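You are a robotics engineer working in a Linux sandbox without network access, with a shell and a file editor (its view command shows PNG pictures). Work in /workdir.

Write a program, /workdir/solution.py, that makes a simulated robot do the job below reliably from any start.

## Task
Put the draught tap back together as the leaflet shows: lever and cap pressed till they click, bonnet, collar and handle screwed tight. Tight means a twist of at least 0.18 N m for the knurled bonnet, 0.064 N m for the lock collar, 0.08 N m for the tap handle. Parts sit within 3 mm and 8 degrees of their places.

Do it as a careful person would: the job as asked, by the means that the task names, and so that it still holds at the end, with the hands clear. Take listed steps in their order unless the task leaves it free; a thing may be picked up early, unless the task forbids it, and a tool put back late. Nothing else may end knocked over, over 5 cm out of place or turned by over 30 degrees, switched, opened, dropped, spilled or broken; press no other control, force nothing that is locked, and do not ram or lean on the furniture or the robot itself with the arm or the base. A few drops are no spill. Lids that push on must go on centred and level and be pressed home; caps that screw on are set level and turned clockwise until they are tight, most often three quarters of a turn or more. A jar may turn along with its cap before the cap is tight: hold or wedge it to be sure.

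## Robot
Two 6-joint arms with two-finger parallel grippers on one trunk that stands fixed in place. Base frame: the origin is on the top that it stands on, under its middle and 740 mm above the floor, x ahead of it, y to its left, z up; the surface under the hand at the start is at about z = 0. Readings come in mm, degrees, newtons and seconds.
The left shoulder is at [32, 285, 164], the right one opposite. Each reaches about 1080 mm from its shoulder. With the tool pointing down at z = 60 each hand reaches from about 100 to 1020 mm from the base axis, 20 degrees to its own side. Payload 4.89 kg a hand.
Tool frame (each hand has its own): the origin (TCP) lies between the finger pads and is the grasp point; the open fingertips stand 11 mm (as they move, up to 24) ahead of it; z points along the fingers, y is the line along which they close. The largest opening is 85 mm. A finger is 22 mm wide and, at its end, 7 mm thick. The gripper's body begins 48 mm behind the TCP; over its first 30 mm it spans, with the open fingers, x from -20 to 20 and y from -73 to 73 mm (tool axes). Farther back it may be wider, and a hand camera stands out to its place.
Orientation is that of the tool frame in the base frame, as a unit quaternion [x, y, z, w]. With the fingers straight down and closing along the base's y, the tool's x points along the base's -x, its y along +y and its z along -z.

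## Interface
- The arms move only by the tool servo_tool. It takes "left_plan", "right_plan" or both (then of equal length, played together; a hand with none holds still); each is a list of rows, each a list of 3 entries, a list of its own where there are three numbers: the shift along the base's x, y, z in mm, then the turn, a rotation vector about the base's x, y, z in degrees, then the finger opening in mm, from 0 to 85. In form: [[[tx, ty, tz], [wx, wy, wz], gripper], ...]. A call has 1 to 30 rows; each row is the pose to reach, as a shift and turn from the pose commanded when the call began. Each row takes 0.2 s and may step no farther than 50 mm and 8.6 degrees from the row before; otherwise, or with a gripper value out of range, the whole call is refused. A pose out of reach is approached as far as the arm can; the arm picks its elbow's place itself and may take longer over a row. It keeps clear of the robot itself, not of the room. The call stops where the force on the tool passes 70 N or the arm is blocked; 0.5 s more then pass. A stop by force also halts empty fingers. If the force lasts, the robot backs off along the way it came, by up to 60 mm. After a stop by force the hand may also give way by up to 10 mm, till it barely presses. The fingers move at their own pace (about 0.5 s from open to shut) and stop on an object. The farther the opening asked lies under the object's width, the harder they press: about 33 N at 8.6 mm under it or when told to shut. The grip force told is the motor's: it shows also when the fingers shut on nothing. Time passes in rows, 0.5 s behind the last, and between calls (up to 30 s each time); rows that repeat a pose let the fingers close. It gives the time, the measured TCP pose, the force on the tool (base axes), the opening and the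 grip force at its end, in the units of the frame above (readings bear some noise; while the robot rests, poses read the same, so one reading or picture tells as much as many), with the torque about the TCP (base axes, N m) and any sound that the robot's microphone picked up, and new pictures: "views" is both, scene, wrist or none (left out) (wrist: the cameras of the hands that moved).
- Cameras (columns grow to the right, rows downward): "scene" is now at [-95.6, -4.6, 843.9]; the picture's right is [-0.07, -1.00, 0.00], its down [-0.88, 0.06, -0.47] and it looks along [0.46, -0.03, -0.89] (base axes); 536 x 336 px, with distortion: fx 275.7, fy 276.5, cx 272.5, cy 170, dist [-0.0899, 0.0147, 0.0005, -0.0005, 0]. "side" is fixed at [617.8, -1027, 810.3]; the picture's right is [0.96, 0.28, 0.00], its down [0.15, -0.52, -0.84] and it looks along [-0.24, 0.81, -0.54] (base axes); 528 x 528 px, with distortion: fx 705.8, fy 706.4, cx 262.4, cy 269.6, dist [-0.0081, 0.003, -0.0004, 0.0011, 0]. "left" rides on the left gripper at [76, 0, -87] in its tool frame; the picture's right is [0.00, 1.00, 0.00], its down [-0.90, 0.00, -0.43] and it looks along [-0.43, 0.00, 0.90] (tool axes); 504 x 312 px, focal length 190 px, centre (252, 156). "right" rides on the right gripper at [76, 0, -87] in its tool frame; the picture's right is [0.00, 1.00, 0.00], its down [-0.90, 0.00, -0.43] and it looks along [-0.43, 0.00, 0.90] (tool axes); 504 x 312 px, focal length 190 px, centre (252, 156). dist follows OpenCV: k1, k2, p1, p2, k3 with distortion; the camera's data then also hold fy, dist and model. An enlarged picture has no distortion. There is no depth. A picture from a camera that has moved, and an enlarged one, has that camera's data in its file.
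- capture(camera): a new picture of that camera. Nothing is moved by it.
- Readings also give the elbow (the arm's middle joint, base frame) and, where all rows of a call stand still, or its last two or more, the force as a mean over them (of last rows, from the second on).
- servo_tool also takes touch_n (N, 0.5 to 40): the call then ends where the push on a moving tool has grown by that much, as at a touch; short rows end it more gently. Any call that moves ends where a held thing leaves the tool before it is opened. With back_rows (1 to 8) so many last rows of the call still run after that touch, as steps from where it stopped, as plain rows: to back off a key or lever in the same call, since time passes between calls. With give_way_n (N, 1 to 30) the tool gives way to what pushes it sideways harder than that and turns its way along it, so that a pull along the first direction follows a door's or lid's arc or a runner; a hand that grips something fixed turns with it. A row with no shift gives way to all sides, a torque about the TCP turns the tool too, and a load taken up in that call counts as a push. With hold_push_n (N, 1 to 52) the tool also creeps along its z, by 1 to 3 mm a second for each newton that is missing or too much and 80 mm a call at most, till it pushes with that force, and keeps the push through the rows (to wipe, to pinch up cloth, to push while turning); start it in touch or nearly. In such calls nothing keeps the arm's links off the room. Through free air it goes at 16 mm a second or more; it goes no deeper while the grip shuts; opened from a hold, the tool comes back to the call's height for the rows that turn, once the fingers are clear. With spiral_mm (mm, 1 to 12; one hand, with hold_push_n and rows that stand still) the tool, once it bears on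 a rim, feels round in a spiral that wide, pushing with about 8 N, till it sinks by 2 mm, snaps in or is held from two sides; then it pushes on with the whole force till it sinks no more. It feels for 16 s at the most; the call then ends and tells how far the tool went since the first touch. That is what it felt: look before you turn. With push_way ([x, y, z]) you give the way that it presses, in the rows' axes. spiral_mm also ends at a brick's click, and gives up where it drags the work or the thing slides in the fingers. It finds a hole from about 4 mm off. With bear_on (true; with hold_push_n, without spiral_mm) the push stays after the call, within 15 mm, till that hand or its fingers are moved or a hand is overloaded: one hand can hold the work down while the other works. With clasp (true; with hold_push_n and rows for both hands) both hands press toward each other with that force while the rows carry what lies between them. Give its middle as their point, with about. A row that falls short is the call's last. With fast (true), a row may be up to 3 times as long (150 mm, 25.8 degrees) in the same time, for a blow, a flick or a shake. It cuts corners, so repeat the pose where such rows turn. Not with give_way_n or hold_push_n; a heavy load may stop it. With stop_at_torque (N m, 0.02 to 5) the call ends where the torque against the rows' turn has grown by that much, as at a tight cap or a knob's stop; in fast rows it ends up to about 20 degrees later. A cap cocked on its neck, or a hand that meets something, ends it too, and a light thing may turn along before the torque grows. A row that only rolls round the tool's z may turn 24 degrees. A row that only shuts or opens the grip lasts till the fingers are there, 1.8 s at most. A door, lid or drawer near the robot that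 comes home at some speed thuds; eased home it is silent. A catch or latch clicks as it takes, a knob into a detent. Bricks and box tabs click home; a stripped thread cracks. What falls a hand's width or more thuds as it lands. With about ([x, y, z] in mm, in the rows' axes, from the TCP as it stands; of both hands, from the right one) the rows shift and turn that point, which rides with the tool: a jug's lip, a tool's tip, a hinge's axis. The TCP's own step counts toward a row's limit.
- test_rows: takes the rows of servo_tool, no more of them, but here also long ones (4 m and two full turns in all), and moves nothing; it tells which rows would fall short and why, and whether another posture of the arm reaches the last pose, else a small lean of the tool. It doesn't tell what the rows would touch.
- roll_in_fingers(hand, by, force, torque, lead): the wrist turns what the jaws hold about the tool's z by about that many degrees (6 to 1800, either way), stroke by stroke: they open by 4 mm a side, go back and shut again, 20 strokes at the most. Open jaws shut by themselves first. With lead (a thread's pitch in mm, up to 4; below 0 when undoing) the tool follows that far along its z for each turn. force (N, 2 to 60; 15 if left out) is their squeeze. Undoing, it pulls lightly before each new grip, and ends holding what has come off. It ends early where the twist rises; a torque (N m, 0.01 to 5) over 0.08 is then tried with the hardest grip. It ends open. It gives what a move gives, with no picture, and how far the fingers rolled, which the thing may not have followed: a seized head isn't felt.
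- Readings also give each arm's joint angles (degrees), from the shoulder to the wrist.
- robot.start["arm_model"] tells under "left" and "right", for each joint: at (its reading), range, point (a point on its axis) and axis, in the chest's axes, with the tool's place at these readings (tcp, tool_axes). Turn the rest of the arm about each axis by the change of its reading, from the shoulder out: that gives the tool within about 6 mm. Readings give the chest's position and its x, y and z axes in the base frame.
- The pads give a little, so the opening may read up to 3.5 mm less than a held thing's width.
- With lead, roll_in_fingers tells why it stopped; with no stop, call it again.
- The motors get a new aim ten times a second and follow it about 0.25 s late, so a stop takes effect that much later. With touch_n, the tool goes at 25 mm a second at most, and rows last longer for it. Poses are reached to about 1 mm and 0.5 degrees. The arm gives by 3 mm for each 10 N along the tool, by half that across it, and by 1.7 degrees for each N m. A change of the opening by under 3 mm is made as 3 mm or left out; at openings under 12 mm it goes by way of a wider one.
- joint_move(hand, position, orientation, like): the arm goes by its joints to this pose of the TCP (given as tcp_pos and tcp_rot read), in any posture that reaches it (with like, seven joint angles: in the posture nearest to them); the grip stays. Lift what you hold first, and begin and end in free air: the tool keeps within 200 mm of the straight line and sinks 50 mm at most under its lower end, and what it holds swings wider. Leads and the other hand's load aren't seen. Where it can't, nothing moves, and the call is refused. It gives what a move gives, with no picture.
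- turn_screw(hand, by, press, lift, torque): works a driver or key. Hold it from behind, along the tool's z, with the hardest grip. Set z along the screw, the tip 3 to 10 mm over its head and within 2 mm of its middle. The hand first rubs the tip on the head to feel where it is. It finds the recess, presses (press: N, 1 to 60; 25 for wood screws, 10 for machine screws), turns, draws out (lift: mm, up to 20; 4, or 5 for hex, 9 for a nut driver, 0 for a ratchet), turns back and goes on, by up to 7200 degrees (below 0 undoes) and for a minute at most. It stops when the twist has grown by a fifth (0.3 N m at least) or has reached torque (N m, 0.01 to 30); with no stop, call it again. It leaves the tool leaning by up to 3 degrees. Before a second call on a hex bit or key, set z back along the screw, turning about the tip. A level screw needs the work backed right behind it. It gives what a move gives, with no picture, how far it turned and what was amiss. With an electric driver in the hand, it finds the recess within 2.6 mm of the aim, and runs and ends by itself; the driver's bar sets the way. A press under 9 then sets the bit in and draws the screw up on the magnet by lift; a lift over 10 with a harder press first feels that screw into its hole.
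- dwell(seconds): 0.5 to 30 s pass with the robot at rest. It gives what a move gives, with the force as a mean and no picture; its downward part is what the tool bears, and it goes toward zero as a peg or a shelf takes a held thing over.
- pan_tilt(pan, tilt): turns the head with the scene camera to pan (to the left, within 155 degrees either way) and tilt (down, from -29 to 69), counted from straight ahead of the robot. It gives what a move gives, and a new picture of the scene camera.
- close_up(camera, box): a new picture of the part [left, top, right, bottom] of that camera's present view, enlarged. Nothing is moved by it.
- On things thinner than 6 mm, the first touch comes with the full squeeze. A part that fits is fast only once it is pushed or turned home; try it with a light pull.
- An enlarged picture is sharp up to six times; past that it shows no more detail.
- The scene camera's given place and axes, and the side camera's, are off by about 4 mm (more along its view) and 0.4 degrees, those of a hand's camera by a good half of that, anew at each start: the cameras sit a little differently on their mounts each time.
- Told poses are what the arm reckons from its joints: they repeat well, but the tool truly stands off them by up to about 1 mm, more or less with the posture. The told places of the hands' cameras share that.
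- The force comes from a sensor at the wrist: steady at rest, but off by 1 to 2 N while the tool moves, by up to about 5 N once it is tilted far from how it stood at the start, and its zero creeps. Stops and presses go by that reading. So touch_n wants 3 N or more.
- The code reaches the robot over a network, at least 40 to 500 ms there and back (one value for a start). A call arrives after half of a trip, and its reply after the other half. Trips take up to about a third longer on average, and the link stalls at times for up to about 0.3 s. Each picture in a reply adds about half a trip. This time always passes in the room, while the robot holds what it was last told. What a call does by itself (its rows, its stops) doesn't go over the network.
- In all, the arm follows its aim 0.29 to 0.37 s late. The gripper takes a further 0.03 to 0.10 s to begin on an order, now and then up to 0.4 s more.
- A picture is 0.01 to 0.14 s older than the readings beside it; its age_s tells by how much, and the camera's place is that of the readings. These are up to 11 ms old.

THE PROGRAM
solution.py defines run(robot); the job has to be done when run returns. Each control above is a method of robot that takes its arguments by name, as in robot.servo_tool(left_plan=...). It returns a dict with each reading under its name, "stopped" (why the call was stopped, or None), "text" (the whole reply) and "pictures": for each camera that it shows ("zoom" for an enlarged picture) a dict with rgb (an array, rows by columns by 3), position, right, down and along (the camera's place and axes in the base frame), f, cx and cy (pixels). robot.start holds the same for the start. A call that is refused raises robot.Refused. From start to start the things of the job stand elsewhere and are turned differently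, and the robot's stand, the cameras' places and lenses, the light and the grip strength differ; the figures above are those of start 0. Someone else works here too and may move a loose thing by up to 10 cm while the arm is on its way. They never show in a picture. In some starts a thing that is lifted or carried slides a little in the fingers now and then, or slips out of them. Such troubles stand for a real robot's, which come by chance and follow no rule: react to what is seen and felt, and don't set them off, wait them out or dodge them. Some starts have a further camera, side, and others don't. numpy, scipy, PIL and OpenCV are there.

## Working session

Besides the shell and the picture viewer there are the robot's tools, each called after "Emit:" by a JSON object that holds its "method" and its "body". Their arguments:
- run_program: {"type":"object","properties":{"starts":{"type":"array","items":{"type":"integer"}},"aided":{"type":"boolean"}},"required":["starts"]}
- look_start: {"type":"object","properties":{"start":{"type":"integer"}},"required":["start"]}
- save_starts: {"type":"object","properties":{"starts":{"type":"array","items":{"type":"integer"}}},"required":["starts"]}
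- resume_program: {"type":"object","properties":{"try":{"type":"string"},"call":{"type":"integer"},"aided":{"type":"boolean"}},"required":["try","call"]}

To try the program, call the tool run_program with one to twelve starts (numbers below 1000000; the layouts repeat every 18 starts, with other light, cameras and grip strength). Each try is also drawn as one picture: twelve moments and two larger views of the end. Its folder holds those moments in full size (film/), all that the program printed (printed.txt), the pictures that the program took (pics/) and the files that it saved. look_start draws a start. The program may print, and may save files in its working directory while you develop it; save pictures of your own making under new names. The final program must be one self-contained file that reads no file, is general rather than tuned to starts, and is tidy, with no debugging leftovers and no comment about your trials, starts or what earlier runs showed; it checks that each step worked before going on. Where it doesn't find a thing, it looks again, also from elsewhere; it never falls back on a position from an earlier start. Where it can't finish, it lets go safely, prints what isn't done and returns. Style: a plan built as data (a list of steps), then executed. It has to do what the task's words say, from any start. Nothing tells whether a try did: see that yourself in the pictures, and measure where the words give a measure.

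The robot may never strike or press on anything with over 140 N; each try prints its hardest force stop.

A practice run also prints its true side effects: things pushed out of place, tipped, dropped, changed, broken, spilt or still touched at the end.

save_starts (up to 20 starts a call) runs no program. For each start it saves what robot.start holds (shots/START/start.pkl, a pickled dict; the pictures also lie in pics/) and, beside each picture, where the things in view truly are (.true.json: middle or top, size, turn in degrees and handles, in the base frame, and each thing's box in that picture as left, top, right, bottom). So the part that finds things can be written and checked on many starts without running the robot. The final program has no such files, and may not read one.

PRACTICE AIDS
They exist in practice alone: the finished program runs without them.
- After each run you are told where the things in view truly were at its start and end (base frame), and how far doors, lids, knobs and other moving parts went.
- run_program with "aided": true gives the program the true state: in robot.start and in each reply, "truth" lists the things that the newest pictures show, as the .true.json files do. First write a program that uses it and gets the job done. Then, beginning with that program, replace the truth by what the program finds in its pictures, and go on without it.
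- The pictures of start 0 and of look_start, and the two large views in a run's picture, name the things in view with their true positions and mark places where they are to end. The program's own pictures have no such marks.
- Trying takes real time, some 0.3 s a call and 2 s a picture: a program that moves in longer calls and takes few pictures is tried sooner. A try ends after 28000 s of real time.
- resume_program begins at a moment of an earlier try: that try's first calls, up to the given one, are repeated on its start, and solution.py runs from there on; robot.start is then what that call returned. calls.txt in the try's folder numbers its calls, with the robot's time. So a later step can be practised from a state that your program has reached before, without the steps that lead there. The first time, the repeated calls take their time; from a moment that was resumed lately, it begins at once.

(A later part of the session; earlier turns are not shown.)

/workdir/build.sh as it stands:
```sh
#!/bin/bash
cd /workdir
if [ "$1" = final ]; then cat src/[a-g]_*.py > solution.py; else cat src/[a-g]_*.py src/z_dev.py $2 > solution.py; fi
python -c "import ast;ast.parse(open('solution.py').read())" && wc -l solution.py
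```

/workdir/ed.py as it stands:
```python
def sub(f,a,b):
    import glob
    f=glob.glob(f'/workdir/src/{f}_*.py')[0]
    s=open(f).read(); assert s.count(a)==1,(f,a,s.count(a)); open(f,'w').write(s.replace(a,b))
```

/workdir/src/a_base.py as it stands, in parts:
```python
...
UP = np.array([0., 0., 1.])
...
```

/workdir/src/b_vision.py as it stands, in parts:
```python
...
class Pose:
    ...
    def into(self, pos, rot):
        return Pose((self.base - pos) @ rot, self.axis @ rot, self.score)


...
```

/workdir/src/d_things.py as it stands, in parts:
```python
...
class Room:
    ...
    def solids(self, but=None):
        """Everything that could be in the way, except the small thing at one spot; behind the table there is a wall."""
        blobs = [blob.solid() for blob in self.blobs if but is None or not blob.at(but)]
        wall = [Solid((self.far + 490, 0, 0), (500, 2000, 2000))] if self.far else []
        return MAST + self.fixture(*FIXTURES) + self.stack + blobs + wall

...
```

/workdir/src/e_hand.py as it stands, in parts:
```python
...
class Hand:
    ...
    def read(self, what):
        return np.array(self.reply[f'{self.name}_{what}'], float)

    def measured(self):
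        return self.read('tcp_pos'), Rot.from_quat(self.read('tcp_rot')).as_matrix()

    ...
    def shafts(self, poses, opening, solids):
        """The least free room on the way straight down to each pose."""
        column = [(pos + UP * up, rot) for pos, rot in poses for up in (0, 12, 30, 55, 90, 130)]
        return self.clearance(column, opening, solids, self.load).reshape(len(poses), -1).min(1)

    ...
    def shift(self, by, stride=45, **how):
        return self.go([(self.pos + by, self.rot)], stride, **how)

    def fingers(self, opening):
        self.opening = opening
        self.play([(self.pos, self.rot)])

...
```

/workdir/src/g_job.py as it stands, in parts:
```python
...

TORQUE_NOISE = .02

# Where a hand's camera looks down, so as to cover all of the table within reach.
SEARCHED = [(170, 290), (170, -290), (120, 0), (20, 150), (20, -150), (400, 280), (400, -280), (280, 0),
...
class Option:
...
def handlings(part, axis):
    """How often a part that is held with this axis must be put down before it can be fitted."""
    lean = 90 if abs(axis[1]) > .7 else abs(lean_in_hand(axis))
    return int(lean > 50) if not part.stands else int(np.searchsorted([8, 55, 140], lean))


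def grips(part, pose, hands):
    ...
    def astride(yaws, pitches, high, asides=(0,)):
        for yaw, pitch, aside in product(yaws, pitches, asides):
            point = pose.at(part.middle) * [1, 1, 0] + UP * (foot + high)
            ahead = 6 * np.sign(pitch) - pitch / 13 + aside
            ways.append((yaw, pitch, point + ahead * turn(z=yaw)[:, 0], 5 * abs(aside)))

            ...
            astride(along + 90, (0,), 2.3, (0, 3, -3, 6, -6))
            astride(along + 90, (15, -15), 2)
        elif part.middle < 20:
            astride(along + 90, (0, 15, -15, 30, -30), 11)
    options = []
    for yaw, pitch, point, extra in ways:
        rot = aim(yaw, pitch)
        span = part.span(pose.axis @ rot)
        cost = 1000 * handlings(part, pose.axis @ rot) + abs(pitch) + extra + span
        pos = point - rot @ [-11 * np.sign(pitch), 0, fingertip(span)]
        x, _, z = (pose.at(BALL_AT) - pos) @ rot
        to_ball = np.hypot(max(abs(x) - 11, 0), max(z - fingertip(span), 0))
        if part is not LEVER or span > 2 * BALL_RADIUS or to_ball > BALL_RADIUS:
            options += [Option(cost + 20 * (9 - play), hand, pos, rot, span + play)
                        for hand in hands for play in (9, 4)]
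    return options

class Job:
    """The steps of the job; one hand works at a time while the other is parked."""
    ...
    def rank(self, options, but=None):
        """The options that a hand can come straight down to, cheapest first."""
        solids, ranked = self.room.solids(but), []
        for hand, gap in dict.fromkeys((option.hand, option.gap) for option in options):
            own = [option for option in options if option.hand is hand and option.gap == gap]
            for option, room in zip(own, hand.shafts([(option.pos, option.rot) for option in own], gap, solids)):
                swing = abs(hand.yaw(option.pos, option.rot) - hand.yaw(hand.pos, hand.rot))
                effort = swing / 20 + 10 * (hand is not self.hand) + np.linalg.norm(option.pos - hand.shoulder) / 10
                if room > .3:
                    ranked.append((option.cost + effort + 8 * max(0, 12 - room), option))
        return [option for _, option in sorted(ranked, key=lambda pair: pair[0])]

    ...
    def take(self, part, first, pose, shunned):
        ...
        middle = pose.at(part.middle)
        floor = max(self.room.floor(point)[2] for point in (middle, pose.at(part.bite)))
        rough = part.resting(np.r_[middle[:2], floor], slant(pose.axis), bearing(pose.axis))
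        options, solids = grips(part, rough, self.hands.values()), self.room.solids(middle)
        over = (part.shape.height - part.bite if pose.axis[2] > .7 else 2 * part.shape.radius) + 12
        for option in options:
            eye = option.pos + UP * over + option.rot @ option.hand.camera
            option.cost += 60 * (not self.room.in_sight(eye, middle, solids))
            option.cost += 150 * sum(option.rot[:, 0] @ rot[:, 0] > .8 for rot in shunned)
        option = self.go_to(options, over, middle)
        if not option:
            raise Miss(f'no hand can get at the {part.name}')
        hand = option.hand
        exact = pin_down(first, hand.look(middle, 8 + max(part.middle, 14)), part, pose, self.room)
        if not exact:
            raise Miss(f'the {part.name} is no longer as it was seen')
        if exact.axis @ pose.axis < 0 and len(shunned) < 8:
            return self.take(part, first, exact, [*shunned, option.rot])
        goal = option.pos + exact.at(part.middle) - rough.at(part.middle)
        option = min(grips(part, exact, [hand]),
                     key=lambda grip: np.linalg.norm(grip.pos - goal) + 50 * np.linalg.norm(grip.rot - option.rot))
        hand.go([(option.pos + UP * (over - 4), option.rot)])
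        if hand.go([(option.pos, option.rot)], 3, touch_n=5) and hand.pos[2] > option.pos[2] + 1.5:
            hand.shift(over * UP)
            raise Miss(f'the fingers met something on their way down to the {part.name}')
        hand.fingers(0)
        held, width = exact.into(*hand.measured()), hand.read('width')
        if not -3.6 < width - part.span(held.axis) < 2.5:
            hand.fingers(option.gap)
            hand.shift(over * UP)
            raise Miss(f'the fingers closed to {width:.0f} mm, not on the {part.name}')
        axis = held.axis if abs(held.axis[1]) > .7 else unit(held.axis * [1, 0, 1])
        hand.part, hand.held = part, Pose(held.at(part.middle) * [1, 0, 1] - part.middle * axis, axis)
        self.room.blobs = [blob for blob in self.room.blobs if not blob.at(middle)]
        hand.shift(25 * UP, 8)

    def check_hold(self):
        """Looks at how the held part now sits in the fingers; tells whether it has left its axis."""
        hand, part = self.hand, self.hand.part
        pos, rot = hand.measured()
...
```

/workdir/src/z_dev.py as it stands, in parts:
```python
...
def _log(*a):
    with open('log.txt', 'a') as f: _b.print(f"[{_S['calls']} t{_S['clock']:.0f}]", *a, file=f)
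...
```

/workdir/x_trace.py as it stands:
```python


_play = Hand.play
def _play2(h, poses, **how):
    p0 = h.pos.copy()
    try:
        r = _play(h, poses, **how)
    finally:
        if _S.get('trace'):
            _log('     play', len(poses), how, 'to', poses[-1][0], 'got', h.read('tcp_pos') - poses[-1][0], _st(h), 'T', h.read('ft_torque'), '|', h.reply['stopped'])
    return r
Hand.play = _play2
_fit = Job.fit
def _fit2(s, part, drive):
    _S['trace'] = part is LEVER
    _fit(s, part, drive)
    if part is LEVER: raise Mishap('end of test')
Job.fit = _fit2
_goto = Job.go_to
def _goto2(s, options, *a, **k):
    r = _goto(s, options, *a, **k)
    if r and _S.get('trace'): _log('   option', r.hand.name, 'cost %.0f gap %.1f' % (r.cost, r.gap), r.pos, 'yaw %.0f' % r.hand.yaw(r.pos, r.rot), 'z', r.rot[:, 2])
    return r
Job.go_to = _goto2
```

Emit:
{"method": "resume_program", "body": {"try": "050_start201", "call": 106, "aided": true}}

```text
start 201: the program ran to its end; ended at 374 s after 104 calls; force stops 1, the hardest at 70 N; side effects: none; picture: runs/054_start201/film.png
truly, at the start (base frame, mm): ball seat middle [179.0, 209.0, 5.0], turned 141.0 degrees; bearing cup middle [188.0, -27.0, 5.0], turned -35.0 degrees; ball lever middle [264.0, 142.0, 6.0], turned -87.0 degrees; knurled bonnet middle [-30.0, 160.0, 9.0], turned 137.0 degrees; lock collar middle [324.0, 216.0, 5.0], turned -63.0 degrees; tap handle middle [214.0, -172.0, 58.0], turned -72.0 degrees; handle cap middle [49.0, -115.0, 10.0], turned -50.0 degrees; tap leaflet middle [523.0, 142.0, 133.0], turned -94.0 degrees
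truly, at the end (base frame, mm): ball seat middle [225.0, 70.0, 103.0], turned 61.0 degrees; bearing cup middle [188.0, -27.0, 5.0], turned -35.0 degrees; ball lever middle [225.0, 70.0, 123.0], turned 6.0 degrees; knurled bonnet middle [-30.0, 160.0, 9.0], turned 137.0 degrees; lock collar middle [324.0, 216.0, 5.0], turned -63.0 degrees; tap handle middle [214.0, -172.0, 58.0], turned -72.0 degrees; handle cap middle [49.0, -115.0, 10.0], turned -50.0 degrees; drying board middle [203.0, -139.0, 14.0], turned -72.0 degrees; tap leaflet middle [523.0, 142.0, 133.0], turned -94.0 degrees
ball lever: the left arm was held up on its way; looking again
end of test
```

```bash
cd /workdir && cut -c1-300 runs/054_start201/log.txt | head -32
```

```text
[8 t188] survey {'leaflet': (array([432.5, 142.5]), np.float64(-4.0)), 'tap': (array([222.5,  62.5]), np.float64(0.0)), 'board': (array([ 202.5, -145.5]), np.float64(109.0))} 7
[30 t229] neck left [224.96  69.37 118.8 ] mount [ 0.5   1.14 -0.4   0.15 -0.04 -0.19]
[53 t266] neck right [224.78  70.07 118.7 ] mount [-0.9   4.4   1.17 -0.17 -0.08  0.11]
[55 t271]      play 17 {} to [ 410.18 -116.4   400.  ] got [ 0.32  0.1  -0.1 ] F [-0.3  0.6 -0.2] Tz 0.00 w 0.0 gf 32.2 T [-0.09 -0.03  0.  ] | None
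[56 t275]      play 16 {} to [ 450.  -400.1  400. ] got [-0.3  0.   0.1] F [ 0.5  0.5 -0.8] Tz 0.01 w 0.0 gf 32.1 T [-0.06  0.11  0.01] | None
[58 t278]      play 11 {} to [308.1  226.34 400.18] got [-0.5  -0.44  0.02] F [-0.1 -0.1  0.1] Tz 0.01 w 29.9 gf 0.0 T [0.   0.01 0.01] | None
[59 t282]      play 11 {} to [253.56 201.38  92.2 ] got [-0.76 -0.58  0.3 ] F [ 0.1 -0.3  0.1] Tz 0.03 w 29.9 gf 0.0 T [0.04 0.03 0.03] | None
[59 t282]    option left cost 0 gap 30.0 [253.56 201.38  92.2 ] yaw 100 z [ 0.  0. -1.]
[60 t282] pick_out ball lever [265.17 141.29  -0.6 ] 28 mid [260.86 141.33   5.75] slant 96.9 yaw -178 score 0.38
[60 t282] pick_out bonnet [260.86 141.33  -0.25] 8 None
[60 t282] pick_out cap [260.86 141.33  -0.25] 8 None
[62 t289]      play 11 {} to [258.5  170.18 117.29] got [ 0.3  -0.08 -0.19] F [0.5 0.5 0.6] Tz -0.02 w 12.9 gf 0.1 T [-0.06  0.05 -0.02] | None
[63 t292]      play 10 {} to [260.79 141.33 117.29] got [ 0.31 -0.13  0.01] F [-0.7 -0.3  1.2] Tz -0.09 w 12.9 gf 0.1 T [ 0.05 -0.21 -0.09] | None
[64 t294]      play 3 {'touch_n': 8} to [260.79 141.33  50.95] got [ 1.61  0.67 21.95] F [1.1 0.5 1.5] Tz -0.02 w 12.9 gf 0.1 T [-0.02 -0.15 -0.02] | stopped in row 2 (left hand): the force on the tool changed by as much as was asked; the commanded pose now lies on the row's line, as far along as th
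[64 t294] >> ball lever: the left arm was held up on its way; looking again
[66 t298]      play 11 {} to [256.55 173.78 117.2 ] got [-1.35 -0.58  0.3 ] F [ 0.4 -0.2  1.2] Tz -0.03 w 29.9 gf 0.0 T [ 0.07 -0.01 -0.03] | None
[67 t301]      play 11 {} to [249.25 201.43  92.2 ] got [-1.45 -0.73  0.3 ] F [ 0.4 -0.1  0.3] Tz 0.02 w 29.7 gf 0.0 T [-0.01  0.07  0.02] | None
[68 t302]      play 2 {} to [249.25 201.43  92.2 ] got [ 0.25  0.07 -0.5 ] F [-0.1 -0.3 -0.1] Tz 0.00 w 29.7 gf 0.0 T [ 0.03 -0.02  0.  ] | None
[68 t302]    option left cost 0 gap 30.0 [249.25 201.43  92.2 ] yaw 100 z [ 0.  0. -1.]
[69 t302] pick_out ball lever [260.86 141.33  -0.6 ] 28 mid [260.97 141.44   5.65] slant 97.0 yaw -178 score 0.40
[69 t302] pick_out bonnet [260.97 141.44  -0.33] 8 None
[69 t302] pick_out cap [260.97 141.44  -0.33] 8 None
[71 t309]      play 6 {} to [260.98 141.14  51.61] got [0.02 0.06 0.19] F [ 0.8 -0.5  0.5] Tz -0.04 w 56.8 gf 0.1 T [ 0.05  0.13 -0.04] | None
[71 t309]    option left cost 1063 gap 57.0 [260.98 141.14  24.7 ] yaw 92 z [ 0.01 -0.26 -0.97]
[72 t309] pin_down mid [260.96 140.63   4.78] slant 97.0 yaw -178 score 0.33
[73 t311]      play 2 {} to [260.97 140.33  47.01] got [ 0.23 -0.03 -0.41] F [0.7 0.  0.7] Tz -0.03 w 56.8 gf 0.0 T [ 0.01  0.1  -0.03] | None
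[74 t313]      play 9 {'touch_n': 5} to [260.97 140.33  24.1 ] got [ 0.33 -0.33  0.4 ] F [ 1.2 -0.1  3. ] Tz 0.00 w 56.8 gf 0.6 T [-0.04  0.16  0.  ] | None
[75 t314]    ! servo_tool stopped in row 1 (left hand): the force on the tool passed its limit at 70 N (the readings are from after the stop); the commanded pose is now the measured one
[75 t314]      play 1 {} to [260.97 140.33  24.1 ] got [0.03 0.37 2.2 ] F [ 2.6 -0.7  0.7] Tz -0.08 w 47.6 gf 39.1 T [ 0.09  0.28 -0.08] | stopped in row 1 (left hand): the force on the tool passed its limit at 70 N (the readings are from after the stop); the commanded pose is now the measured one
[76 t316]      play 5 {} to [261.  140.7  51.3] got [-0.7  0.1  0.2] F [ 0.9  0.2 -0.5] Tz -0.05 w 47.6 gf 39.5 T [-0.06  0.12 -0.05] | None
[76 t316] took left yaw 92 lean -166 [ -4.84 -23.79  17.7 ] F [ 0.9  0.2 -0.5] Tz -0.05 w 47.6 gf 39.5
[78 t321]      play 17 {} to [374.4  280.    41.74] got [-0.8  -0.4   0.66] F [-0.3  0.4 -0.3] Tz 0.01 w 47.6 gf 39.6 T [-0.06 -0.03  0.01] | None
```

```bash
cd /workdir && python - <<'E'
from ed import sub
sub('g', """            option.cost += 150 * sum(option.rot[:, 0] @ rot[:, 0] > .8 for rot in shunned)
""", """            option.cost += 300 * sum(option.rot[:, 0] @ rot[:, 0] > .8 for rot in shunned) ** 2
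""")
sub('g', """        hand.fingers(0)
        held, width = exact.into(*hand.measured()), hand.read('width')
        if not -3.6 < width - part.span(held.axis) < 2.5:
""", """        # Wide fingers reach out as they shut: their full squeeze has to wait till the part is off the table.
        span = part.span(exact.axis @ option.rot)
        hand.fingers(span - 3 if span > 40 else 0)
        held, width = exact.into(*hand.measured()), hand.read('width')
        if not -3.6 < width - span < 2.5:
""")
sub('g', """        hand.shift(25 * UP, 8)

""", """        hand.shift(25 * UP, 8)
        if hand.opening:
            hand.fingers(0)

""")
sub('g', """                    ranked.append((option.cost + effort + 8 * max(0, 12 - room), option))
""", """                    ranked.append((option.cost + effort + 8 * max(0, 12 - room) + HANDLING * (room < 1.5), option))
""")
sub('g', "cost = 1000 * handlings(", "cost = HANDLING * handlings(")
sub('g', """TORQUE_NOISE = .02
""", """TORQUE_NOISE = .02
HANDLING = 1000     # the cost of having to put a part down and take it anew
""")
E
cat >> src/z_dev.py <<'E'
_goto0 = Job.go_to
def _goto1(s, options, over=0., but=None, **k):
    r = _goto0(s, options, over, but, **k)
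    if r and but is not None: _log('   grip cost %.0f room %.1f' % (r.cost, r.hand.shafts([(r.pos, r.rot)], r.gap, s.room.solids(but))[0]))
    return r
Job.go_to = _goto1
E
./build.sh dev x_trace.py
```

```text
1577 solution.py
```

Emit:
{"method": "run_program", "body": {"starts": [201,129,57,147], "aided": true}}

```text
start 201: the program ran to its end; ended at 278 s after 157 calls; force stops 0; side effects: none; picture: runs/055_start201/film.png
truly, at the start (base frame, mm): ball seat middle [179.0, 209.0, 5.0], turned 141.0 degrees; bearing cup middle [188.0, -27.0, 5.0], turned -35.0 degrees; ball lever middle [264.0, 142.0, 6.0], turned -87.0 degrees; knurled bonnet middle [-30.0, 160.0, 9.0], turned 137.0 degrees; lock collar middle [324.0, 216.0, 5.0], turned -63.0 degrees; tap handle middle [214.0, -172.0, 58.0], turned -72.0 degrees; handle cap middle [49.0, -115.0, 10.0], turned -50.0 degrees; tap leaflet middle [523.0, 142.0, 133.0], turned -94.0 degrees
truly, at the end (base frame, mm): ball seat middle [224.0, 70.0, 103.0], turned 51.0 degrees; bearing cup middle [188.0, -27.0, 5.0], turned -35.0 degrees; ball lever middle [225.0, 70.0, 123.0], turned -93.0 degrees; knurled bonnet middle [-30.0, 160.0, 9.0], turned 137.0 degrees; lock collar middle [324.0, 216.0, 5.0], turned -63.0 degrees; tap handle middle [214.0, -172.0, 58.0], turned -72.0 degrees; handle cap middle [49.0, -115.0, 10.0], turned -50.0 degrees; tap leaflet middle [523.0, 142.0, 133.0], turned -94.0 degrees
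ball lever: it slipped out of the fingers; looking for it
Stopped: end of test. Not done: press in the ball lever; put on the bearing cup; screw on the bonnet; screw on

start 129: the program ran to its end; ended at 227 s after 138 calls; force stops 0; side effects: none; picture: runs/055_start129/film.png
truly, at the start (base frame, mm): ball seat middle [179.0, 209.0, 5.0], turned 141.0 degrees; bearing cup middle [188.0, -27.0, 5.0], turned -35.0 degrees; ball lever middle [264.0, 142.0, 6.0], turned -87.0 degrees; knurled bonnet middle [-30.0, 160.0, 9.0], turned 137.0 degrees; lock collar middle [324.0, 216.0, 5.0], turned -63.0 degrees; tap handle middle [214.0, -172.0, 58.0], turned -72.0 degrees; handle cap middle [49.0, -115.0, 10.0], turned -50.0 degrees; tap leaflet middle [523.0, 142.0, 133.0], turned -94.0 degrees
truly, at the end (base frame, mm): ball seat middle [225.0, 71.0, 103.0], turned 53.0 degrees; bearing cup middle [188.0, -27.0, 5.0], turned -35.0 degrees; ball lever middle [225.0, 70.0, 123.0], turned 51.0 degrees; knurled bonnet middle [-30.0, 160.0, 9.0], turned 137.0 degrees; lock collar middle [324.0, 216.0, 5.0], turned -63.0 degrees; tap handle middle [214.0, -172.0, 58.0], turned -72.0 degrees; handle cap middle [49.0, -115.0, 10.0], turned -50.0 degrees; tap leaflet middle [523.0, 142.0, 133.0], turned -94.0 degrees
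Stopped: end of test. Not done: press in the ball lever; put on the bearing cup; screw on the bonnet; screw on

start 57: the program ran to its end; ended at 250 s after 150 calls; force stops 0; side effects: none; picture: runs/055_start57/film.png
truly, at the start (base frame, mm): ball seat middle [179.0, 209.0, 5.0], turned 141.0 degrees; bearing cup middle [188.0, -27.0, 5.0], turned -35.0 degrees; ball lever middle [264.0, 142.0, 6.0], turned -87.0 degrees; knurled bonnet middle [-30.0, 160.0, 9.0], turned 137.0 degrees; lock collar middle [324.0, 216.0, 5.0], turned -63.0 degrees; tap handle middle [214.0, -172.0, 58.0], turned -72.0 degrees; handle cap middle [49.0, -115.0, 10.0], turned -50.0 degrees; tap leaflet middle [524.0, 142.0, 133.0], turned -94.0 degrees
truly, at the end (base frame, mm): ball seat middle [225.0, 70.0, 103.0], turned 118.0 degrees; bearing cup middle [188.0, -27.0, 5.0], turned -35.0 degrees; ball lever middle [225.0, 70.0, 123.0], turned 45.0 degrees; knurled bonnet middle [-30.0, 160.0, 9.0], turned 137.0 degrees; lock collar middle [324.0, 216.0, 5.0], turned -63.0 degrees; tap handle middle [214.0, -172.0, 58.0], turned -72.0 degrees; handle cap middle [49.0, -115.0, 10.0], turned -50.0 degrees; tap leaflet middle [524.0, 142.0, 133.0], turned -94.0 degrees
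ball seat: the ball seat is no longer as it was seen; looking again
Stopped: end of test. Not done: press in the ball lever; put on the bearing cup; screw on the bonnet; screw on

start 147: the program ran to its end; ended at 285 s after 136 calls; force stops 0; side effects: none; picture: runs/055_start147/film.png
truly, at the start (base frame, mm): ball seat middle [179.0, 209.0, 5.0], turned 141.0 degrees; bearing cup middle [188.0, -27.0, 5.0], turned -35.0 degrees; ball lever middle [264.0, 142.0, 6.0], turned -87.0 degrees; knurled bonnet middle [-30.0, 160.0, 9.0], turned 137.0 degrees; lock collar middle [324.0, 216.0, 5.0], turned -63.0 degrees; tap handle middle [214.0, -172.0, 58.0], turned -72.0 degrees; handle cap middle [49.0, -115.0, 10.0], turned -50.0 degrees; tap leaflet middle [524.0, 142.0, 133.0], turned -94.0 degrees
truly, at the end (base frame, mm): ball seat middle [225.0, 70.0, 104.0], turned 122.0 degrees; bearing cup middle [188.0, -27.0, 5.0], turned -35.0 degrees; ball lever middle [225.0, 70.0, 123.0], turned 32.0 degrees; knurled bonnet middle [-30.0, 160.0, 9.0], turned 137.0 degrees; lock collar middle [324.0, 216.0, 5.0], turned -63.0 degrees; tap handle middle [214.0, -172.0, 58.0], turned -72.0 degrees; handle cap middle [49.0, -115.0, 10.0], turned -50.0 degrees; tap leaflet middle [524.0, 142.0, 133.0], turned -94.0 degrees
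Stopped: end of test. Not done: press in the ball lever; put on the bearing cup; screw on the bonnet; screw on
```

```bash
cd /workdir && for s in 201 129 57 147; do echo == $s; grep -A9 -m1 "option left cost 10[0-9][0-9] gap 5" runs/055_start$s/log.txt | cut -c1-200; done; sed -n '34,200p' runs/055_start201/log.txt | grep -v "play\|option" | cut -c1-200
```

```text
== 201
[99 t172]    option left cost 1063 gap 57.0 [263.54 140.54  24.8 ] yaw -89 z [ 0.   -0.26 -0.97]
[100 t172] pin_down mid [263.77 141.1    4.89] slant 97.0 yaw -179 score 0.35
[101 t174]      play 2 {} to [263.78 140.81  47.12] got [ 0.12  0.29 -0.42] F [0.7 0.4 0.5] Tz -0.01 w 57.3 gf 0.1 T [-0.07  0.1  -0.01] | None
[102 t176]      play 9 {'touch_n': 5} to [263.78 140.81  24.22] got [-0.18 -0.31  0.08] F [0.8 0.  0.5] Tz -0.03 w 57.3 gf 0.1 T [-0.01  0.11 -0.03] | None
[103 t177]      play 1 {} to [263.78 140.81  24.22] got [0.22 0.49 1.38] F [ 1.   4.6 16.1] Tz -0.13 w 47.6 gf 11.2 T [-0.14  0.44 -0.13] | None
[104 t179]      play 5 {} to [263.78 140.81  49.22] got [-0.28 -0.11 -0.32] F [ 0.8  0.1 -0.2] Tz -0.04 w 47.6 gf 10.7 T [-0.04  0.11 -0.04] | None
[105 t181]      play 1 {} to [263.78 140.81  49.22] got [-0.28 -0.11 -0.52] F [ 0.9 -0.2 -0.6] Tz -0.04 w 47.6 gf 38.6 T [-0.01  0.13 -0.04] | None
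[105 t181] took left yaw -89 lean 166 [ 4.49 23.82 17.17] F [ 0.9 -0.2 -0.6] Tz -0.04 w 47.6 gf 38.6
[107 t184]    ! servo_tool heard: thud | stopped in row 11 (left hand): the held thing left the tool; the commanded pose is now the measured one | stopped in row 11 (left hand): the held thing left th
[107 t184]      play 11 {} to [318.94  -4.34 174.22] got [-0.24 -0.06  0.38] F [ 0.2  0.3 -0.3] Tz 0.01 w 0.0 gf 28.8 T [-0.08  0.05  0.01] | stopped in row 11 (left hand): the held thing left the too
== 129
[98 t154]    option left cost 1063 gap 57.0 [263.47 142.15  25.5 ] yaw 91 z [ 0.   -0.26 -0.97]
[99 t154] pin_down mid [263.15 140.74   5.58] slant 97.0 yaw 180 score 0.27
[100 t155]      play 2 {} to [263.15 140.44  47.8 ] got [ 0.75 -0.04 -0.3 ] F [-0.7 -0.9  0.1] Tz 0.03 w 57.3 gf 0.0 T [ 0.12 -0.1   0.03] | None
[101 t158]      play 9 {'touch_n': 5} to [263.15 140.44  24.9 ] got [ 0.45 -0.14 -0.1 ] F [-0.3 -0.9  0.3] Tz 0.01 w 57.3 gf 0.1 T [ 0.13 -0.03  0.01] | None
[102 t159]      play 1 {} to [263.15 140.44  24.9 ] got [0.65 0.06 0.9 ] F [-0.8  0.4  3.7] Tz 0.07 w 47.7 gf 5.2 T [ 0.1  -0.2   0.07] | None
[103 t161]      play 5 {} to [263.15 140.44  49.9 ] got [-0.15  0.46 -0.1 ] F [-0.7 -0.6 -1.1] Tz 0.01 w 47.7 gf 4.1 T [ 0.05 -0.1   0.01] | None
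[104 t163]      play 1 {} to [263.15 140.44  49.9 ] got [-0.15  0.46 -0.2 ] F [-0.7 -0.7 -1.2] Tz 0.00 w 47.7 gf 22.6 T [ 0.06 -0.11  0.  ] | None
[104 t163] took left yaw 90 lean -165 [ -4.69 -23.82  16.66] F [-0.7 -0.7 -1.2] Tz 0.00 w 47.7 gf 22.6
[106 t167]      play 17 {} to [374.55 280.    40.51] got [-0.05 -0.1   0.19] F [ 0.1 -0.2 -0.3] Tz 0.00 w 47.7 gf 22.2 T [0.03 0.   0.  ] | None
[106 t167]    option left cost -40 gap 48.0 [374.55 280.    25.51] yaw 0 z [ 0.  0. -1.]
== 57
[109 t173]    option left cost 1063 gap 57.0 [264.39 142.52  24.91] yaw -89 z [ 0.   -0.26 -0.97]
[110 t173] pin_down mid [264.29 142.82   6.05] slant 97.0 yaw -179 score 0.52
[111 t175]      play 2 {} to [264.29 142.52  48.28] got [0.01 0.18 0.12] F [-0.8  0.1  1.3] Tz 0.04 w 56.8 gf 0.0 T [ 0.05 -0.11  0.04] | None
[112 t178]      play 9 {'touch_n': 5} to [264.29 142.52  25.38] got [ 0.61 -0.02 -0.08] F [-0.6  0.5  0.6] Tz 0.04 w 56.8 gf 0.0 T [-0.05 -0.08  0.04] | None
[113 t179]      play 1 {} to [264.29 142.52  25.38] got [ 0.61 -0.02 -0.08] F [-0.1  0.4  1. ] Tz 0.02 w 47.6 gf 8.9 T [-0.03 -0.04  0.02] | None
[114 t181]      play 5 {} to [264.29 142.52  50.38] got [ 0.21  0.18 -0.38] F [-0.6  0.2  0.3] Tz 0.02 w 47.6 gf 9.1 T [ 0.   -0.09  0.02] | None
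[115 t183]      play 1 {} to [264.29 142.52  50.38] got [ 0.21  0.18 -0.48] F [-0.5  0.2  0.2] Tz 0.01 w 47.6 gf 30.4 T [ 0.   -0.07  0.01] | None
[115 t183] took left yaw -89 lean 165 [ 4.55 23.82 15.67] F [-0.5  0.2  0.2] Tz 0.01 w 47.6 gf 30.4
[117 t186]      play 11 {} to [319.49  -3.49 175.38] got [ 0.31 -0.61  0.32] F [-0.7  0.6  0. ] Tz -0.01 w 47.6 gf 30.0 T [-0.09 -0.1  -0.01] | None
[118 t190]      play 11 {} to [ 345.31 -120.     39.53] got [0.39 0.1  0.27] F [-0.2  0.5 -0.2] Tz -0.01 w 47.6 gf 30.1 T [-0.07 -0.04 -0.01] | None
== 147
[98 t197]    option left cost 1063 gap 57.0 [263.78 141.5   25.2 ] yaw -89 z [ 0.   -0.26 -0.97]
[99 t197] pin_down mid [264.09 141.81   5.44] slant 97.0 yaw -179 score 0.47
[100 t200]      play 2 {} to [264.1  141.51  47.66] got [ 0.5  -0.21  0.44] F [-0.9  0.3  1.6] Tz 0.02 w 57.3 gf 0.0 T [ 0.01 -0.15  0.02] | None
[101 t203]      play 9 {'touch_n': 5} to [264.1  141.51  24.76] got [ 0.1  -0.21 -0.16] F [-0.9  0.   0.9] Tz 0.02 w 57.3 gf 0.0 T [ 0.03 -0.13  0.02] | None
[102 t204]      play 1 {} to [264.1  141.51  24.76] got [ 0.2  -0.11 -0.16] F [-0.6  1.1  0.8] Tz -0.01 w 47.7 gf 5.8 T [ 0.02 -0.11 -0.01] | None
[103 t206]      play 5 {} to [264.1  141.51  49.76] got [ 0.1  -0.21  0.04] F [0.  0.4 0.1] Tz -0.03 w 47.7 gf 5.8 T [-0.05 -0.02 -0.03] | None
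[104 t208]      play 1 {} to [264.1  141.51  49.76] got [ 0.1  -0.21 -0.16] F [0.2 0.4 0. ] Tz -0.03 w 47.7 gf 27.4 T [-0.04  0.   -0.03] | None
[104 t208] took left yaw -89 lean 170 [ 4.8  23.82 15.54] F [0.2 0.4 0. ] Tz -0.03 w 47.7 gf 27.4
[106 t213]      play 16 {} to [385.31 280.    39.42] got [ 0.09  0.   -0.12] F [-0.3  0.3  0.3] Tz 0.00 w 47.7 gf 26.6 T [-0.05 -0.05  0.  ] | None
[106 t213]    option left cost -44 gap 48.0 [385.31 280.    24.42] yaw 0 z [ 0.  0. -1.]
[105 t181] took left yaw -89 lean 166 [ 4.49 23.82 17.17] F [ 0.9 -0.2 -0.6] Tz -0.04 w 47.6 gf 38.6
[107 t184]    ! servo_tool heard: thud | stopped in row 11 (left hand): the held thing left the tool; the commanded pose is now the measured one | stopped in row 11 (left hand): the held thing left th
[107 t184] >> ball lever: it slipped out of the fingers; looking for it
[110 t189] pick_out ball lever [318.7  -4.4  -0.5] 28 None
[113 t194] scan [318.7  -4.4   0. ] 6
[119 t206] pick_out ball lever [256.63 -20.74  -0.5 ] 28 mid [257.95 -17.85   5.97] slant 97.1 yaw 70 score 0.48
[121 t210]    grip cost 1039 room 8.2
[122 t210] pin_down mid [257.9  -18.79   6.08] slant 97.0 yaw 70 score 0.46
[126 t218] took right yaw -110 lean 127 [-32.93  -0.     2.21] F [-0.4  1.5 -1.1] Tz -0.10 w 8.5 gf 39.5
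[131 t228] put down [ 380.2 -196.8   57.3]
[134 t231] pick_out ball lever [ 380.2  -200.21   -0.5 ] 28 mid [ 385.18 -199.39    5.71] slant 97.1 yaw 96 score 0.43
[137 t242]    grip cost 61 room 11.6
[138 t242] pin_down mid [ 384.88 -198.73    4.88] slant 97.0 yaw 97 score 0.54
[142 t250] took right yaw 96 lean -45 [17.56  0.   48.03] F [-2.4 -1.7 -0.1] Tz 0.32 w 8.5 gf 40.3
[145 t255] in_fingers shift [1.34 0.   1.33] lean 0.0 score 0.49
[145 t255]    true-est [ 0.16  0.31 -1.18] tilt 1
[146 t259]   push 4 False h -4.11  F [1.9 0.9 0.7] Tz 0.22 w 8.5 gf 40.1
[147 t261]   push 3.5 True h -8.11  F [1.9 2.1 2. ] Tz 0.23 w 8.5 gf 39.4
[147 t261] set on -8.11 (rest -7.0) off [-0.22  0.24] F [1.9 2.1 2. ] Tz 0.23 w 8.5 gf 39.4
[148 t264]    ! servo_tool heard: snap
[148 t264]   push 25 False h -21.11 heard: snap F [-0.3  1.  14.5] Tz 0.16 w 8.5 gf 39.4
[154 t271] on_tap -1.49 true (array([225.,  70., 123.]), 1, -93.0) score 0.48 off [-0.45 -0.05] slant 0.3
[154 t271] >> Stopped: end of test. Not done: press in the ball lever; put on the bearing cup; screw on the bonnet; screw on the lock collar; screw on the handle; press on the cap; move the hands clea
[157 t278] real 284 s, cpu 21 s
```

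```bash
cd /workdir && grep "grip cost" runs/055_start*/log.txt | head -20; python - <<'E'
from ed import sub
sub('g', "astride(along + 90, (15, -15), 2)", "astride(along + 90, (15, -15, 24, -24), 2)")
E
./build.sh dev x_trace.py
```

```text
runs/055_start129/log.txt:[62 t95]    grip cost 1032 room 15.9
runs/055_start129/log.txt:[77 t122]    grip cost 17 room 7.9
runs/055_start129/log.txt:[98 t154]    grip cost 1063 room 2.4
runs/055_start129/log.txt:[115 t188]    grip cost 61 room 18.5
runs/055_start147/log.txt:[62 t125]    grip cost 1032 room 16.4
runs/055_start147/log.txt:[77 t154]    grip cost 17 room 42.0
runs/055_start147/log.txt:[98 t197]    grip cost 1063 room 0.9
runs/055_start147/log.txt:[116 t243]    grip cost 61 room 11.6
runs/055_start201/log.txt:[62 t103]    grip cost 1032 room 16.4
runs/055_start201/log.txt:[77 t132]    grip cost 17 room 7.5
runs/055_start201/log.txt:[99 t172]    grip cost 1063 room 0.3
runs/055_start201/log.txt:[121 t210]    grip cost 1039 room 8.2
runs/055_start201/log.txt:[137 t242]    grip cost 61 room 11.6
runs/055_start57/log.txt:[62 t102]    grip cost 1032 room 14.7
runs/055_start57/log.txt:[74 t119]    grip cost 1047 room 13.0
runs/055_start57/log.txt:[89 t143]    grip cost 17 room 33.7
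runs/055_start57/log.txt:[109 t173]    grip cost 1063 room 2.4
runs/055_start57/log.txt:[130 t215]    grip cost 61 room 26.3
1577 solution.py
```

Emit:
{"method": "run_program", "body": {"starts": [201,129,57,147], "aided": true}}

```text
start 201: the program ran to its end; ended at 223 s after 131 calls; force stops 0; side effects: none; picture: runs/056_start201/film.png
truly, at the start (base frame, mm): ball seat middle [179.0, 209.0, 5.0], turned 141.0 degrees; bearing cup middle [188.0, -27.0, 5.0], turned -35.0 degrees; ball lever middle [264.0, 142.0, 6.0], turned -87.0 degrees; knurled bonnet middle [-30.0, 160.0, 9.0], turned 137.0 degrees; lock collar middle [324.0, 216.0, 5.0], turned -63.0 degrees; tap handle middle [214.0, -172.0, 58.0], turned -72.0 degrees; handle cap middle [49.0, -115.0, 10.0], turned -50.0 degrees; tap leaflet middle [523.0, 142.0, 133.0], turned -94.0 degrees
truly, at the end (base frame, mm): ball seat middle [225.0, 70.0, 104.0], turned 76.0 degrees; bearing cup middle [188.0, -27.0, 5.0], turned -35.0 degrees; ball lever middle [225.0, 70.0, 123.0], turned 55.0 degrees; knurled bonnet middle [-30.0, 160.0, 9.0], turned 137.0 degrees; lock collar middle [324.0, 216.0, 5.0], turned -63.0 degrees; tap handle middle [214.0, -172.0, 58.0], turned -72.0 degrees; handle cap middle [49.0, -115.0, 10.0], turned -50.0 degrees; tap leaflet middle [523.0, 142.0, 133.0], turned -94.0 degrees
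ball seat: it slipped out of the fingers; looking for it
Stopped: end of test. Not done: press in the ball lever; put on the bearing cup; screw on the bonnet; screw on

start 129: the program ran to its end; ended at 217 s after 135 calls; force stops 0; side effects: none; picture: runs/056_start129/film.png
truly, at the start (base frame, mm): ball seat middle [179.0, 209.0, 5.0], turned 141.0 degrees; bearing cup middle [188.0, -27.0, 5.0], turned -35.0 degrees; ball lever middle [264.0, 142.0, 6.0], turned -87.0 degrees; knurled bonnet middle [-30.0, 160.0, 9.0], turned 137.0 degrees; lock collar middle [324.0, 216.0, 5.0], turned -63.0 degrees; tap handle middle [214.0, -172.0, 58.0], turned -72.0 degrees; handle cap middle [49.0, -115.0, 10.0], turned -50.0 degrees; tap leaflet middle [523.0, 142.0, 133.0], turned -94.0 degrees
truly, at the end (base frame, mm): ball seat middle [225.0, 70.0, 104.0], turned 53.0 degrees; bearing cup middle [188.0, -27.0, 5.0], turned -35.0 degrees; ball lever middle [225.0, 70.0, 123.0], turned -109.0 degrees; knurled bonnet middle [-30.0, 160.0, 9.0], turned 137.0 degrees; lock collar middle [324.0, 216.0, 5.0], turned -63.0 degrees; tap handle middle [214.0, -172.0, 58.0], turned -72.0 degrees; handle cap middle [49.0, -115.0, 10.0], turned -50.0 degrees; tap leaflet middle [523.0, 142.0, 133.0], turned -94.0 degrees
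Stopped: end of test. Not done: press in the ball lever; put on the bearing cup; screw on the bonnet; screw on

start 57: the program ran to its end; ended at 260 s after 154 calls; force stops 0; side effects: none; picture: runs/056_start57/film.png
truly, at the start (base frame, mm): ball seat middle [179.0, 209.0, 5.0], turned 141.0 degrees; bearing cup middle [188.0, -27.0, 5.0], turned -35.0 degrees; ball lever middle [264.0, 142.0, 6.0], turned -87.0 degrees; knurled bonnet middle [-30.0, 160.0, 9.0], turned 137.0 degrees; lock collar middle [324.0, 216.0, 5.0], turned -63.0 degrees; tap handle middle [214.0, -172.0, 58.0], turned -72.0 degrees; handle cap middle [49.0, -115.0, 10.0], turned -50.0 degrees; tap leaflet middle [524.0, 142.0, 133.0], turned -94.0 degrees
truly, at the end (base frame, mm): ball seat middle [225.0, 70.0, 104.0], turned 112.0 degrees; bearing cup middle [188.0, -27.0, 5.0], turned -35.0 degrees; ball lever middle [225.0, 70.0, 123.0], turned 70.0 degrees; knurled bonnet middle [-30.0, 160.0, 9.0], turned 137.0 degrees; lock collar middle [324.0, 216.0, 5.0], turned -63.0 degrees; tap handle middle [214.0, -172.0, 58.0], turned -72.0 degrees; handle cap middle [49.0, -115.0, 10.0], turned -50.0 degrees; tap leaflet middle [524.0, 142.0, 133.0], turned -94.0 degrees
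Stopped: end of test. Not done: press in the ball lever; put on the bearing cup; screw on the bonnet; screw on

start 147: the program ran to its end; ended at 295 s after 142 calls; force stops 0; side effects: none; picture: runs/056_start147/film.png
truly, at the start (base frame, mm): ball seat middle [179.0, 209.0, 5.0], turned 141.0 degrees; bearing cup middle [188.0, -27.0, 5.0], turned -35.0 degrees; ball lever middle [264.0, 142.0, 6.0], turned -87.0 degrees; knurled bonnet middle [-30.0, 160.0, 9.0], turned 137.0 degrees; lock collar middle [324.0, 216.0, 5.0], turned -63.0 degrees; tap handle middle [214.0, -172.0, 58.0], turned -72.0 degrees; handle cap middle [49.0, -115.0, 10.0], turned -50.0 degrees; tap leaflet middle [524.0, 142.0, 133.0], turned -94.0 degrees
truly, at the end (base frame, mm): ball seat middle [225.0, 70.0, 104.0], turned 113.0 degrees; bearing cup middle [188.0, -27.0, 5.0], turned -35.0 degrees; ball lever middle [225.0, 70.0, 123.0], turned 161.0 degrees; knurled bonnet middle [-30.0, 160.0, 9.0], turned 137.0 degrees; lock collar middle [324.0, 216.0, 5.0], turned -63.0 degrees; tap handle middle [214.0, -172.0, 58.0], turned -72.0 degrees; handle cap middle [49.0, -115.0, 10.0], turned -50.0 degrees; tap leaflet middle [524.0, 142.0, 133.0], turned -94.0 degrees
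Stopped: end of test. Not done: press in the ball lever; put on the bearing cup; screw on the bonnet; screw on
```

```bash
cd /workdir && for s in 201 129 57 147; do echo == $s; grep -B1 -A9 -m1 "option left cost 10[0-9][0-9] gap 5" runs/056_start$s/log.txt | cut -c1-170; done
```

```text
== 201
[94 t150]    grip cost 1063 room 2.6
[94 t150]    option left cost 1063 gap 57.0 [263.68 143.12  24.7 ] yaw 91 z [ 0.   -0.26 -0.97]
[95 t150] pin_down mid [263.71 140.43   4.78] slant 97.0 yaw -180 score 0.29
[96 t152]      play 2 {} to [263.71 140.14  47.01] got [-0.01 -0.24 -0.51] F [0.6 0.  0.5] Tz -0.03 w 56.8 gf 0.1 T [ 0.    0.09 -0.03] | None
[97 t155]      play 9 {'touch_n': 5} to [263.71 140.14  24.11] got [ 0.39 -0.44  0.09] F [0.6 0.5 1.5] Tz -0.02 w 56.8 gf 0.0 T [-0.05  0.11 -0.02] | None
[98 t156]      play 1 {} to [263.71 140.14  24.11] got [-0.01  0.16  2.19] F [ 1.9 -0.2  9.1] Tz -0.06 w 47.6 gf 10.9 T [-0.06  0.05 -0.06] | None
[99 t159]      play 5 {} to [263.71 140.14  49.11] got [-0.71  0.16  1.89] F [ 0.4  0.2 -0.5] Tz -0.03 w 47.6 gf 10.7 T [-0.07  0.06 -0.03] | None
[100 t160]      play 1 {} to [263.71 140.14  49.11] got [-0.71  0.16  1.79] F [ 0.5 -0.1 -0.5] Tz -0.03 w 47.6 gf 37.6 T [-0.02  0.07 -0.03] | None
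[100 t160] took left yaw 90 lean -166 [ -5.14 -23.82  17.83] F [ 0.5 -0.1 -0.5] Tz -0.03 w 47.6 gf 37.6
[102 t165]      play 17 {} to [374.17 280.    41.72] got [0.33 0.6  2.28] F [ 0.3 -0.1 -0.5] Tz 0.00 w 47.6 gf 36.9 T [-0.01  0.06  0.  ] | None
[103 t166]      play 2 {} to [374.17 280.    41.72] got [-0.17 -0.6  -0.92] F [ 0.2  0.1 -0.6] Tz 0.02 w 47.6 gf 37.5 T [-0.05  0.03  0.02] | None
== 129
[98 t151]    grip cost 1063 room 2.4
[98 t151]    option left cost 1063 gap 57.0 [263.43 142.31  25.4 ] yaw 91 z [ 0.   -0.26 -0.97]
[99 t151] pin_down mid [263.53 141.15   5.48] slant 97.0 yaw 180 score 0.30
[100 t152]      play 2 {} to [263.53 140.85  47.7 ] got [ 0.57  0.15 -0.  ] F [-1.1 -0.9 -0.1] Tz 0.04 w 57.3 gf 0.1 T [ 0.12 -0.16  0.04] | None
[101 t155]      play 9 {'touch_n': 5} to [263.53 140.85  24.8 ] got [0.17 0.05 0.3 ] F [-0.5 -1.   0.5] Tz 0.02 w 57.3 gf 0.0 T [ 0.15 -0.09  0.02] | None
[102 t156]      play 1 {} to [263.53 140.85  24.8 ] got [ 0.67 -0.15  1.  ] F [ 0.5 -0.4  2.4] Tz 0.05 w 47.7 gf 5.0 T [ 0.11 -0.2   0.05] | None
[103 t158]      play 5 {} to [263.53 140.85  49.8 ] got [-0.03  0.35  0.1 ] F [-0.5 -0.9 -1. ] Tz -0.01 w 47.7 gf 4.2 T [ 0.1  -0.06 -0.01] | None
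[104 t159]      play 1 {} to [263.53 140.85  49.8 ] got [-0.03  0.35 -0.  ] F [-0.7 -1.1 -0.7] Tz 0.00 w 47.7 gf 21.8 T [ 0.14 -0.09  0.  ] | None
[104 t159] took left yaw 90 lean -165 [ -4.95 -23.82  16.68] F [-0.7 -1.1 -0.7] Tz 0.00 w 47.7 gf 21.8
[106 t164]      play 17 {} to [374.3  280.    40.54] got [0.   0.2  0.06] F [-0.3 -0.3 -0.1] Tz 0.01 w 47.7 gf 22.1 T [ 0.02 -0.06  0.01] | None
[106 t164]    option left cost -40 gap 48.0 [374.3  280.    25.54] yaw 0 z [ 0.  0. -1.]
== 57
[97 t153]    grip cost 1063 room 2.6
[97 t153]    option left cost 1063 gap 57.0 [264.15 142.63  24.91] yaw 91 z [ 0.   -0.26 -0.97]
[98 t153] pin_down mid [264.18 142.08   4.98] slant 97.0 yaw -180 score 0.35
[99 t155]      play 2 {} to [264.18 141.79  47.21] got [-0.28 -0.09 -0.11] F [-0.3  0.5  1. ] Tz 0.02 w 57.2 gf 0.0 T [-0.02 -0.03  0.02] | None
[100 t157]      play 9 {'touch_n': 5} to [264.18 141.79  24.31] got [ 0.22 -0.19 -0.11] F [-0.1  0.3  1.2] Tz 0.01 w 57.2 gf 0.1 T [ 0.01 -0.02  0.01] | None
[101 t159]      play 1 {} to [264.18 141.79  24.31] got [ 0.22  0.01 -0.01] F [-0.7  0.5  1.4] Tz 0.03 w 47.6 gf 8.0 T [-0.03 -0.1   0.03] | None
[102 t160]      play 5 {} to [264.18 141.79  49.31] got [ 0.22 -0.19  0.19] F [-0.3  0.1  0. ] Tz 0.01 w 47.6 gf 7.9 T [ 0.   -0.02  0.01] | None
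[103 t162]      play 1 {} to [264.18 141.79  49.31] got [ 0.22 -0.19  0.09] F [-0.3  0.2  0. ] Tz 0.01 w 47.6 gf 29.1 T [-0.02 -0.04  0.01] | None
[103 t162] took left yaw 90 lean -162 [ -4.46 -23.82  15.79] F [-0.3  0.2  0. ] Tz 0.01 w 47.6 gf 29.1
[105 t166]      play 12 {} to [311.41   8.7  174.31] got [ 0.29 -0.   -0.11] F [-0.6  0.7  0.1] Tz 0.01 w 47.6 gf 29.9 T [-0.08 -0.08  0.01] | None
[106 t170]      play 12 {} to [ 335.38 -117.33   39.62] got [-0.18  0.13 -0.32] F [-0.4  0.   0. ] Tz -0.02 w 47.6 gf 30.1 T [ 0.02 -0.06 -0.02] | None
== 147
```

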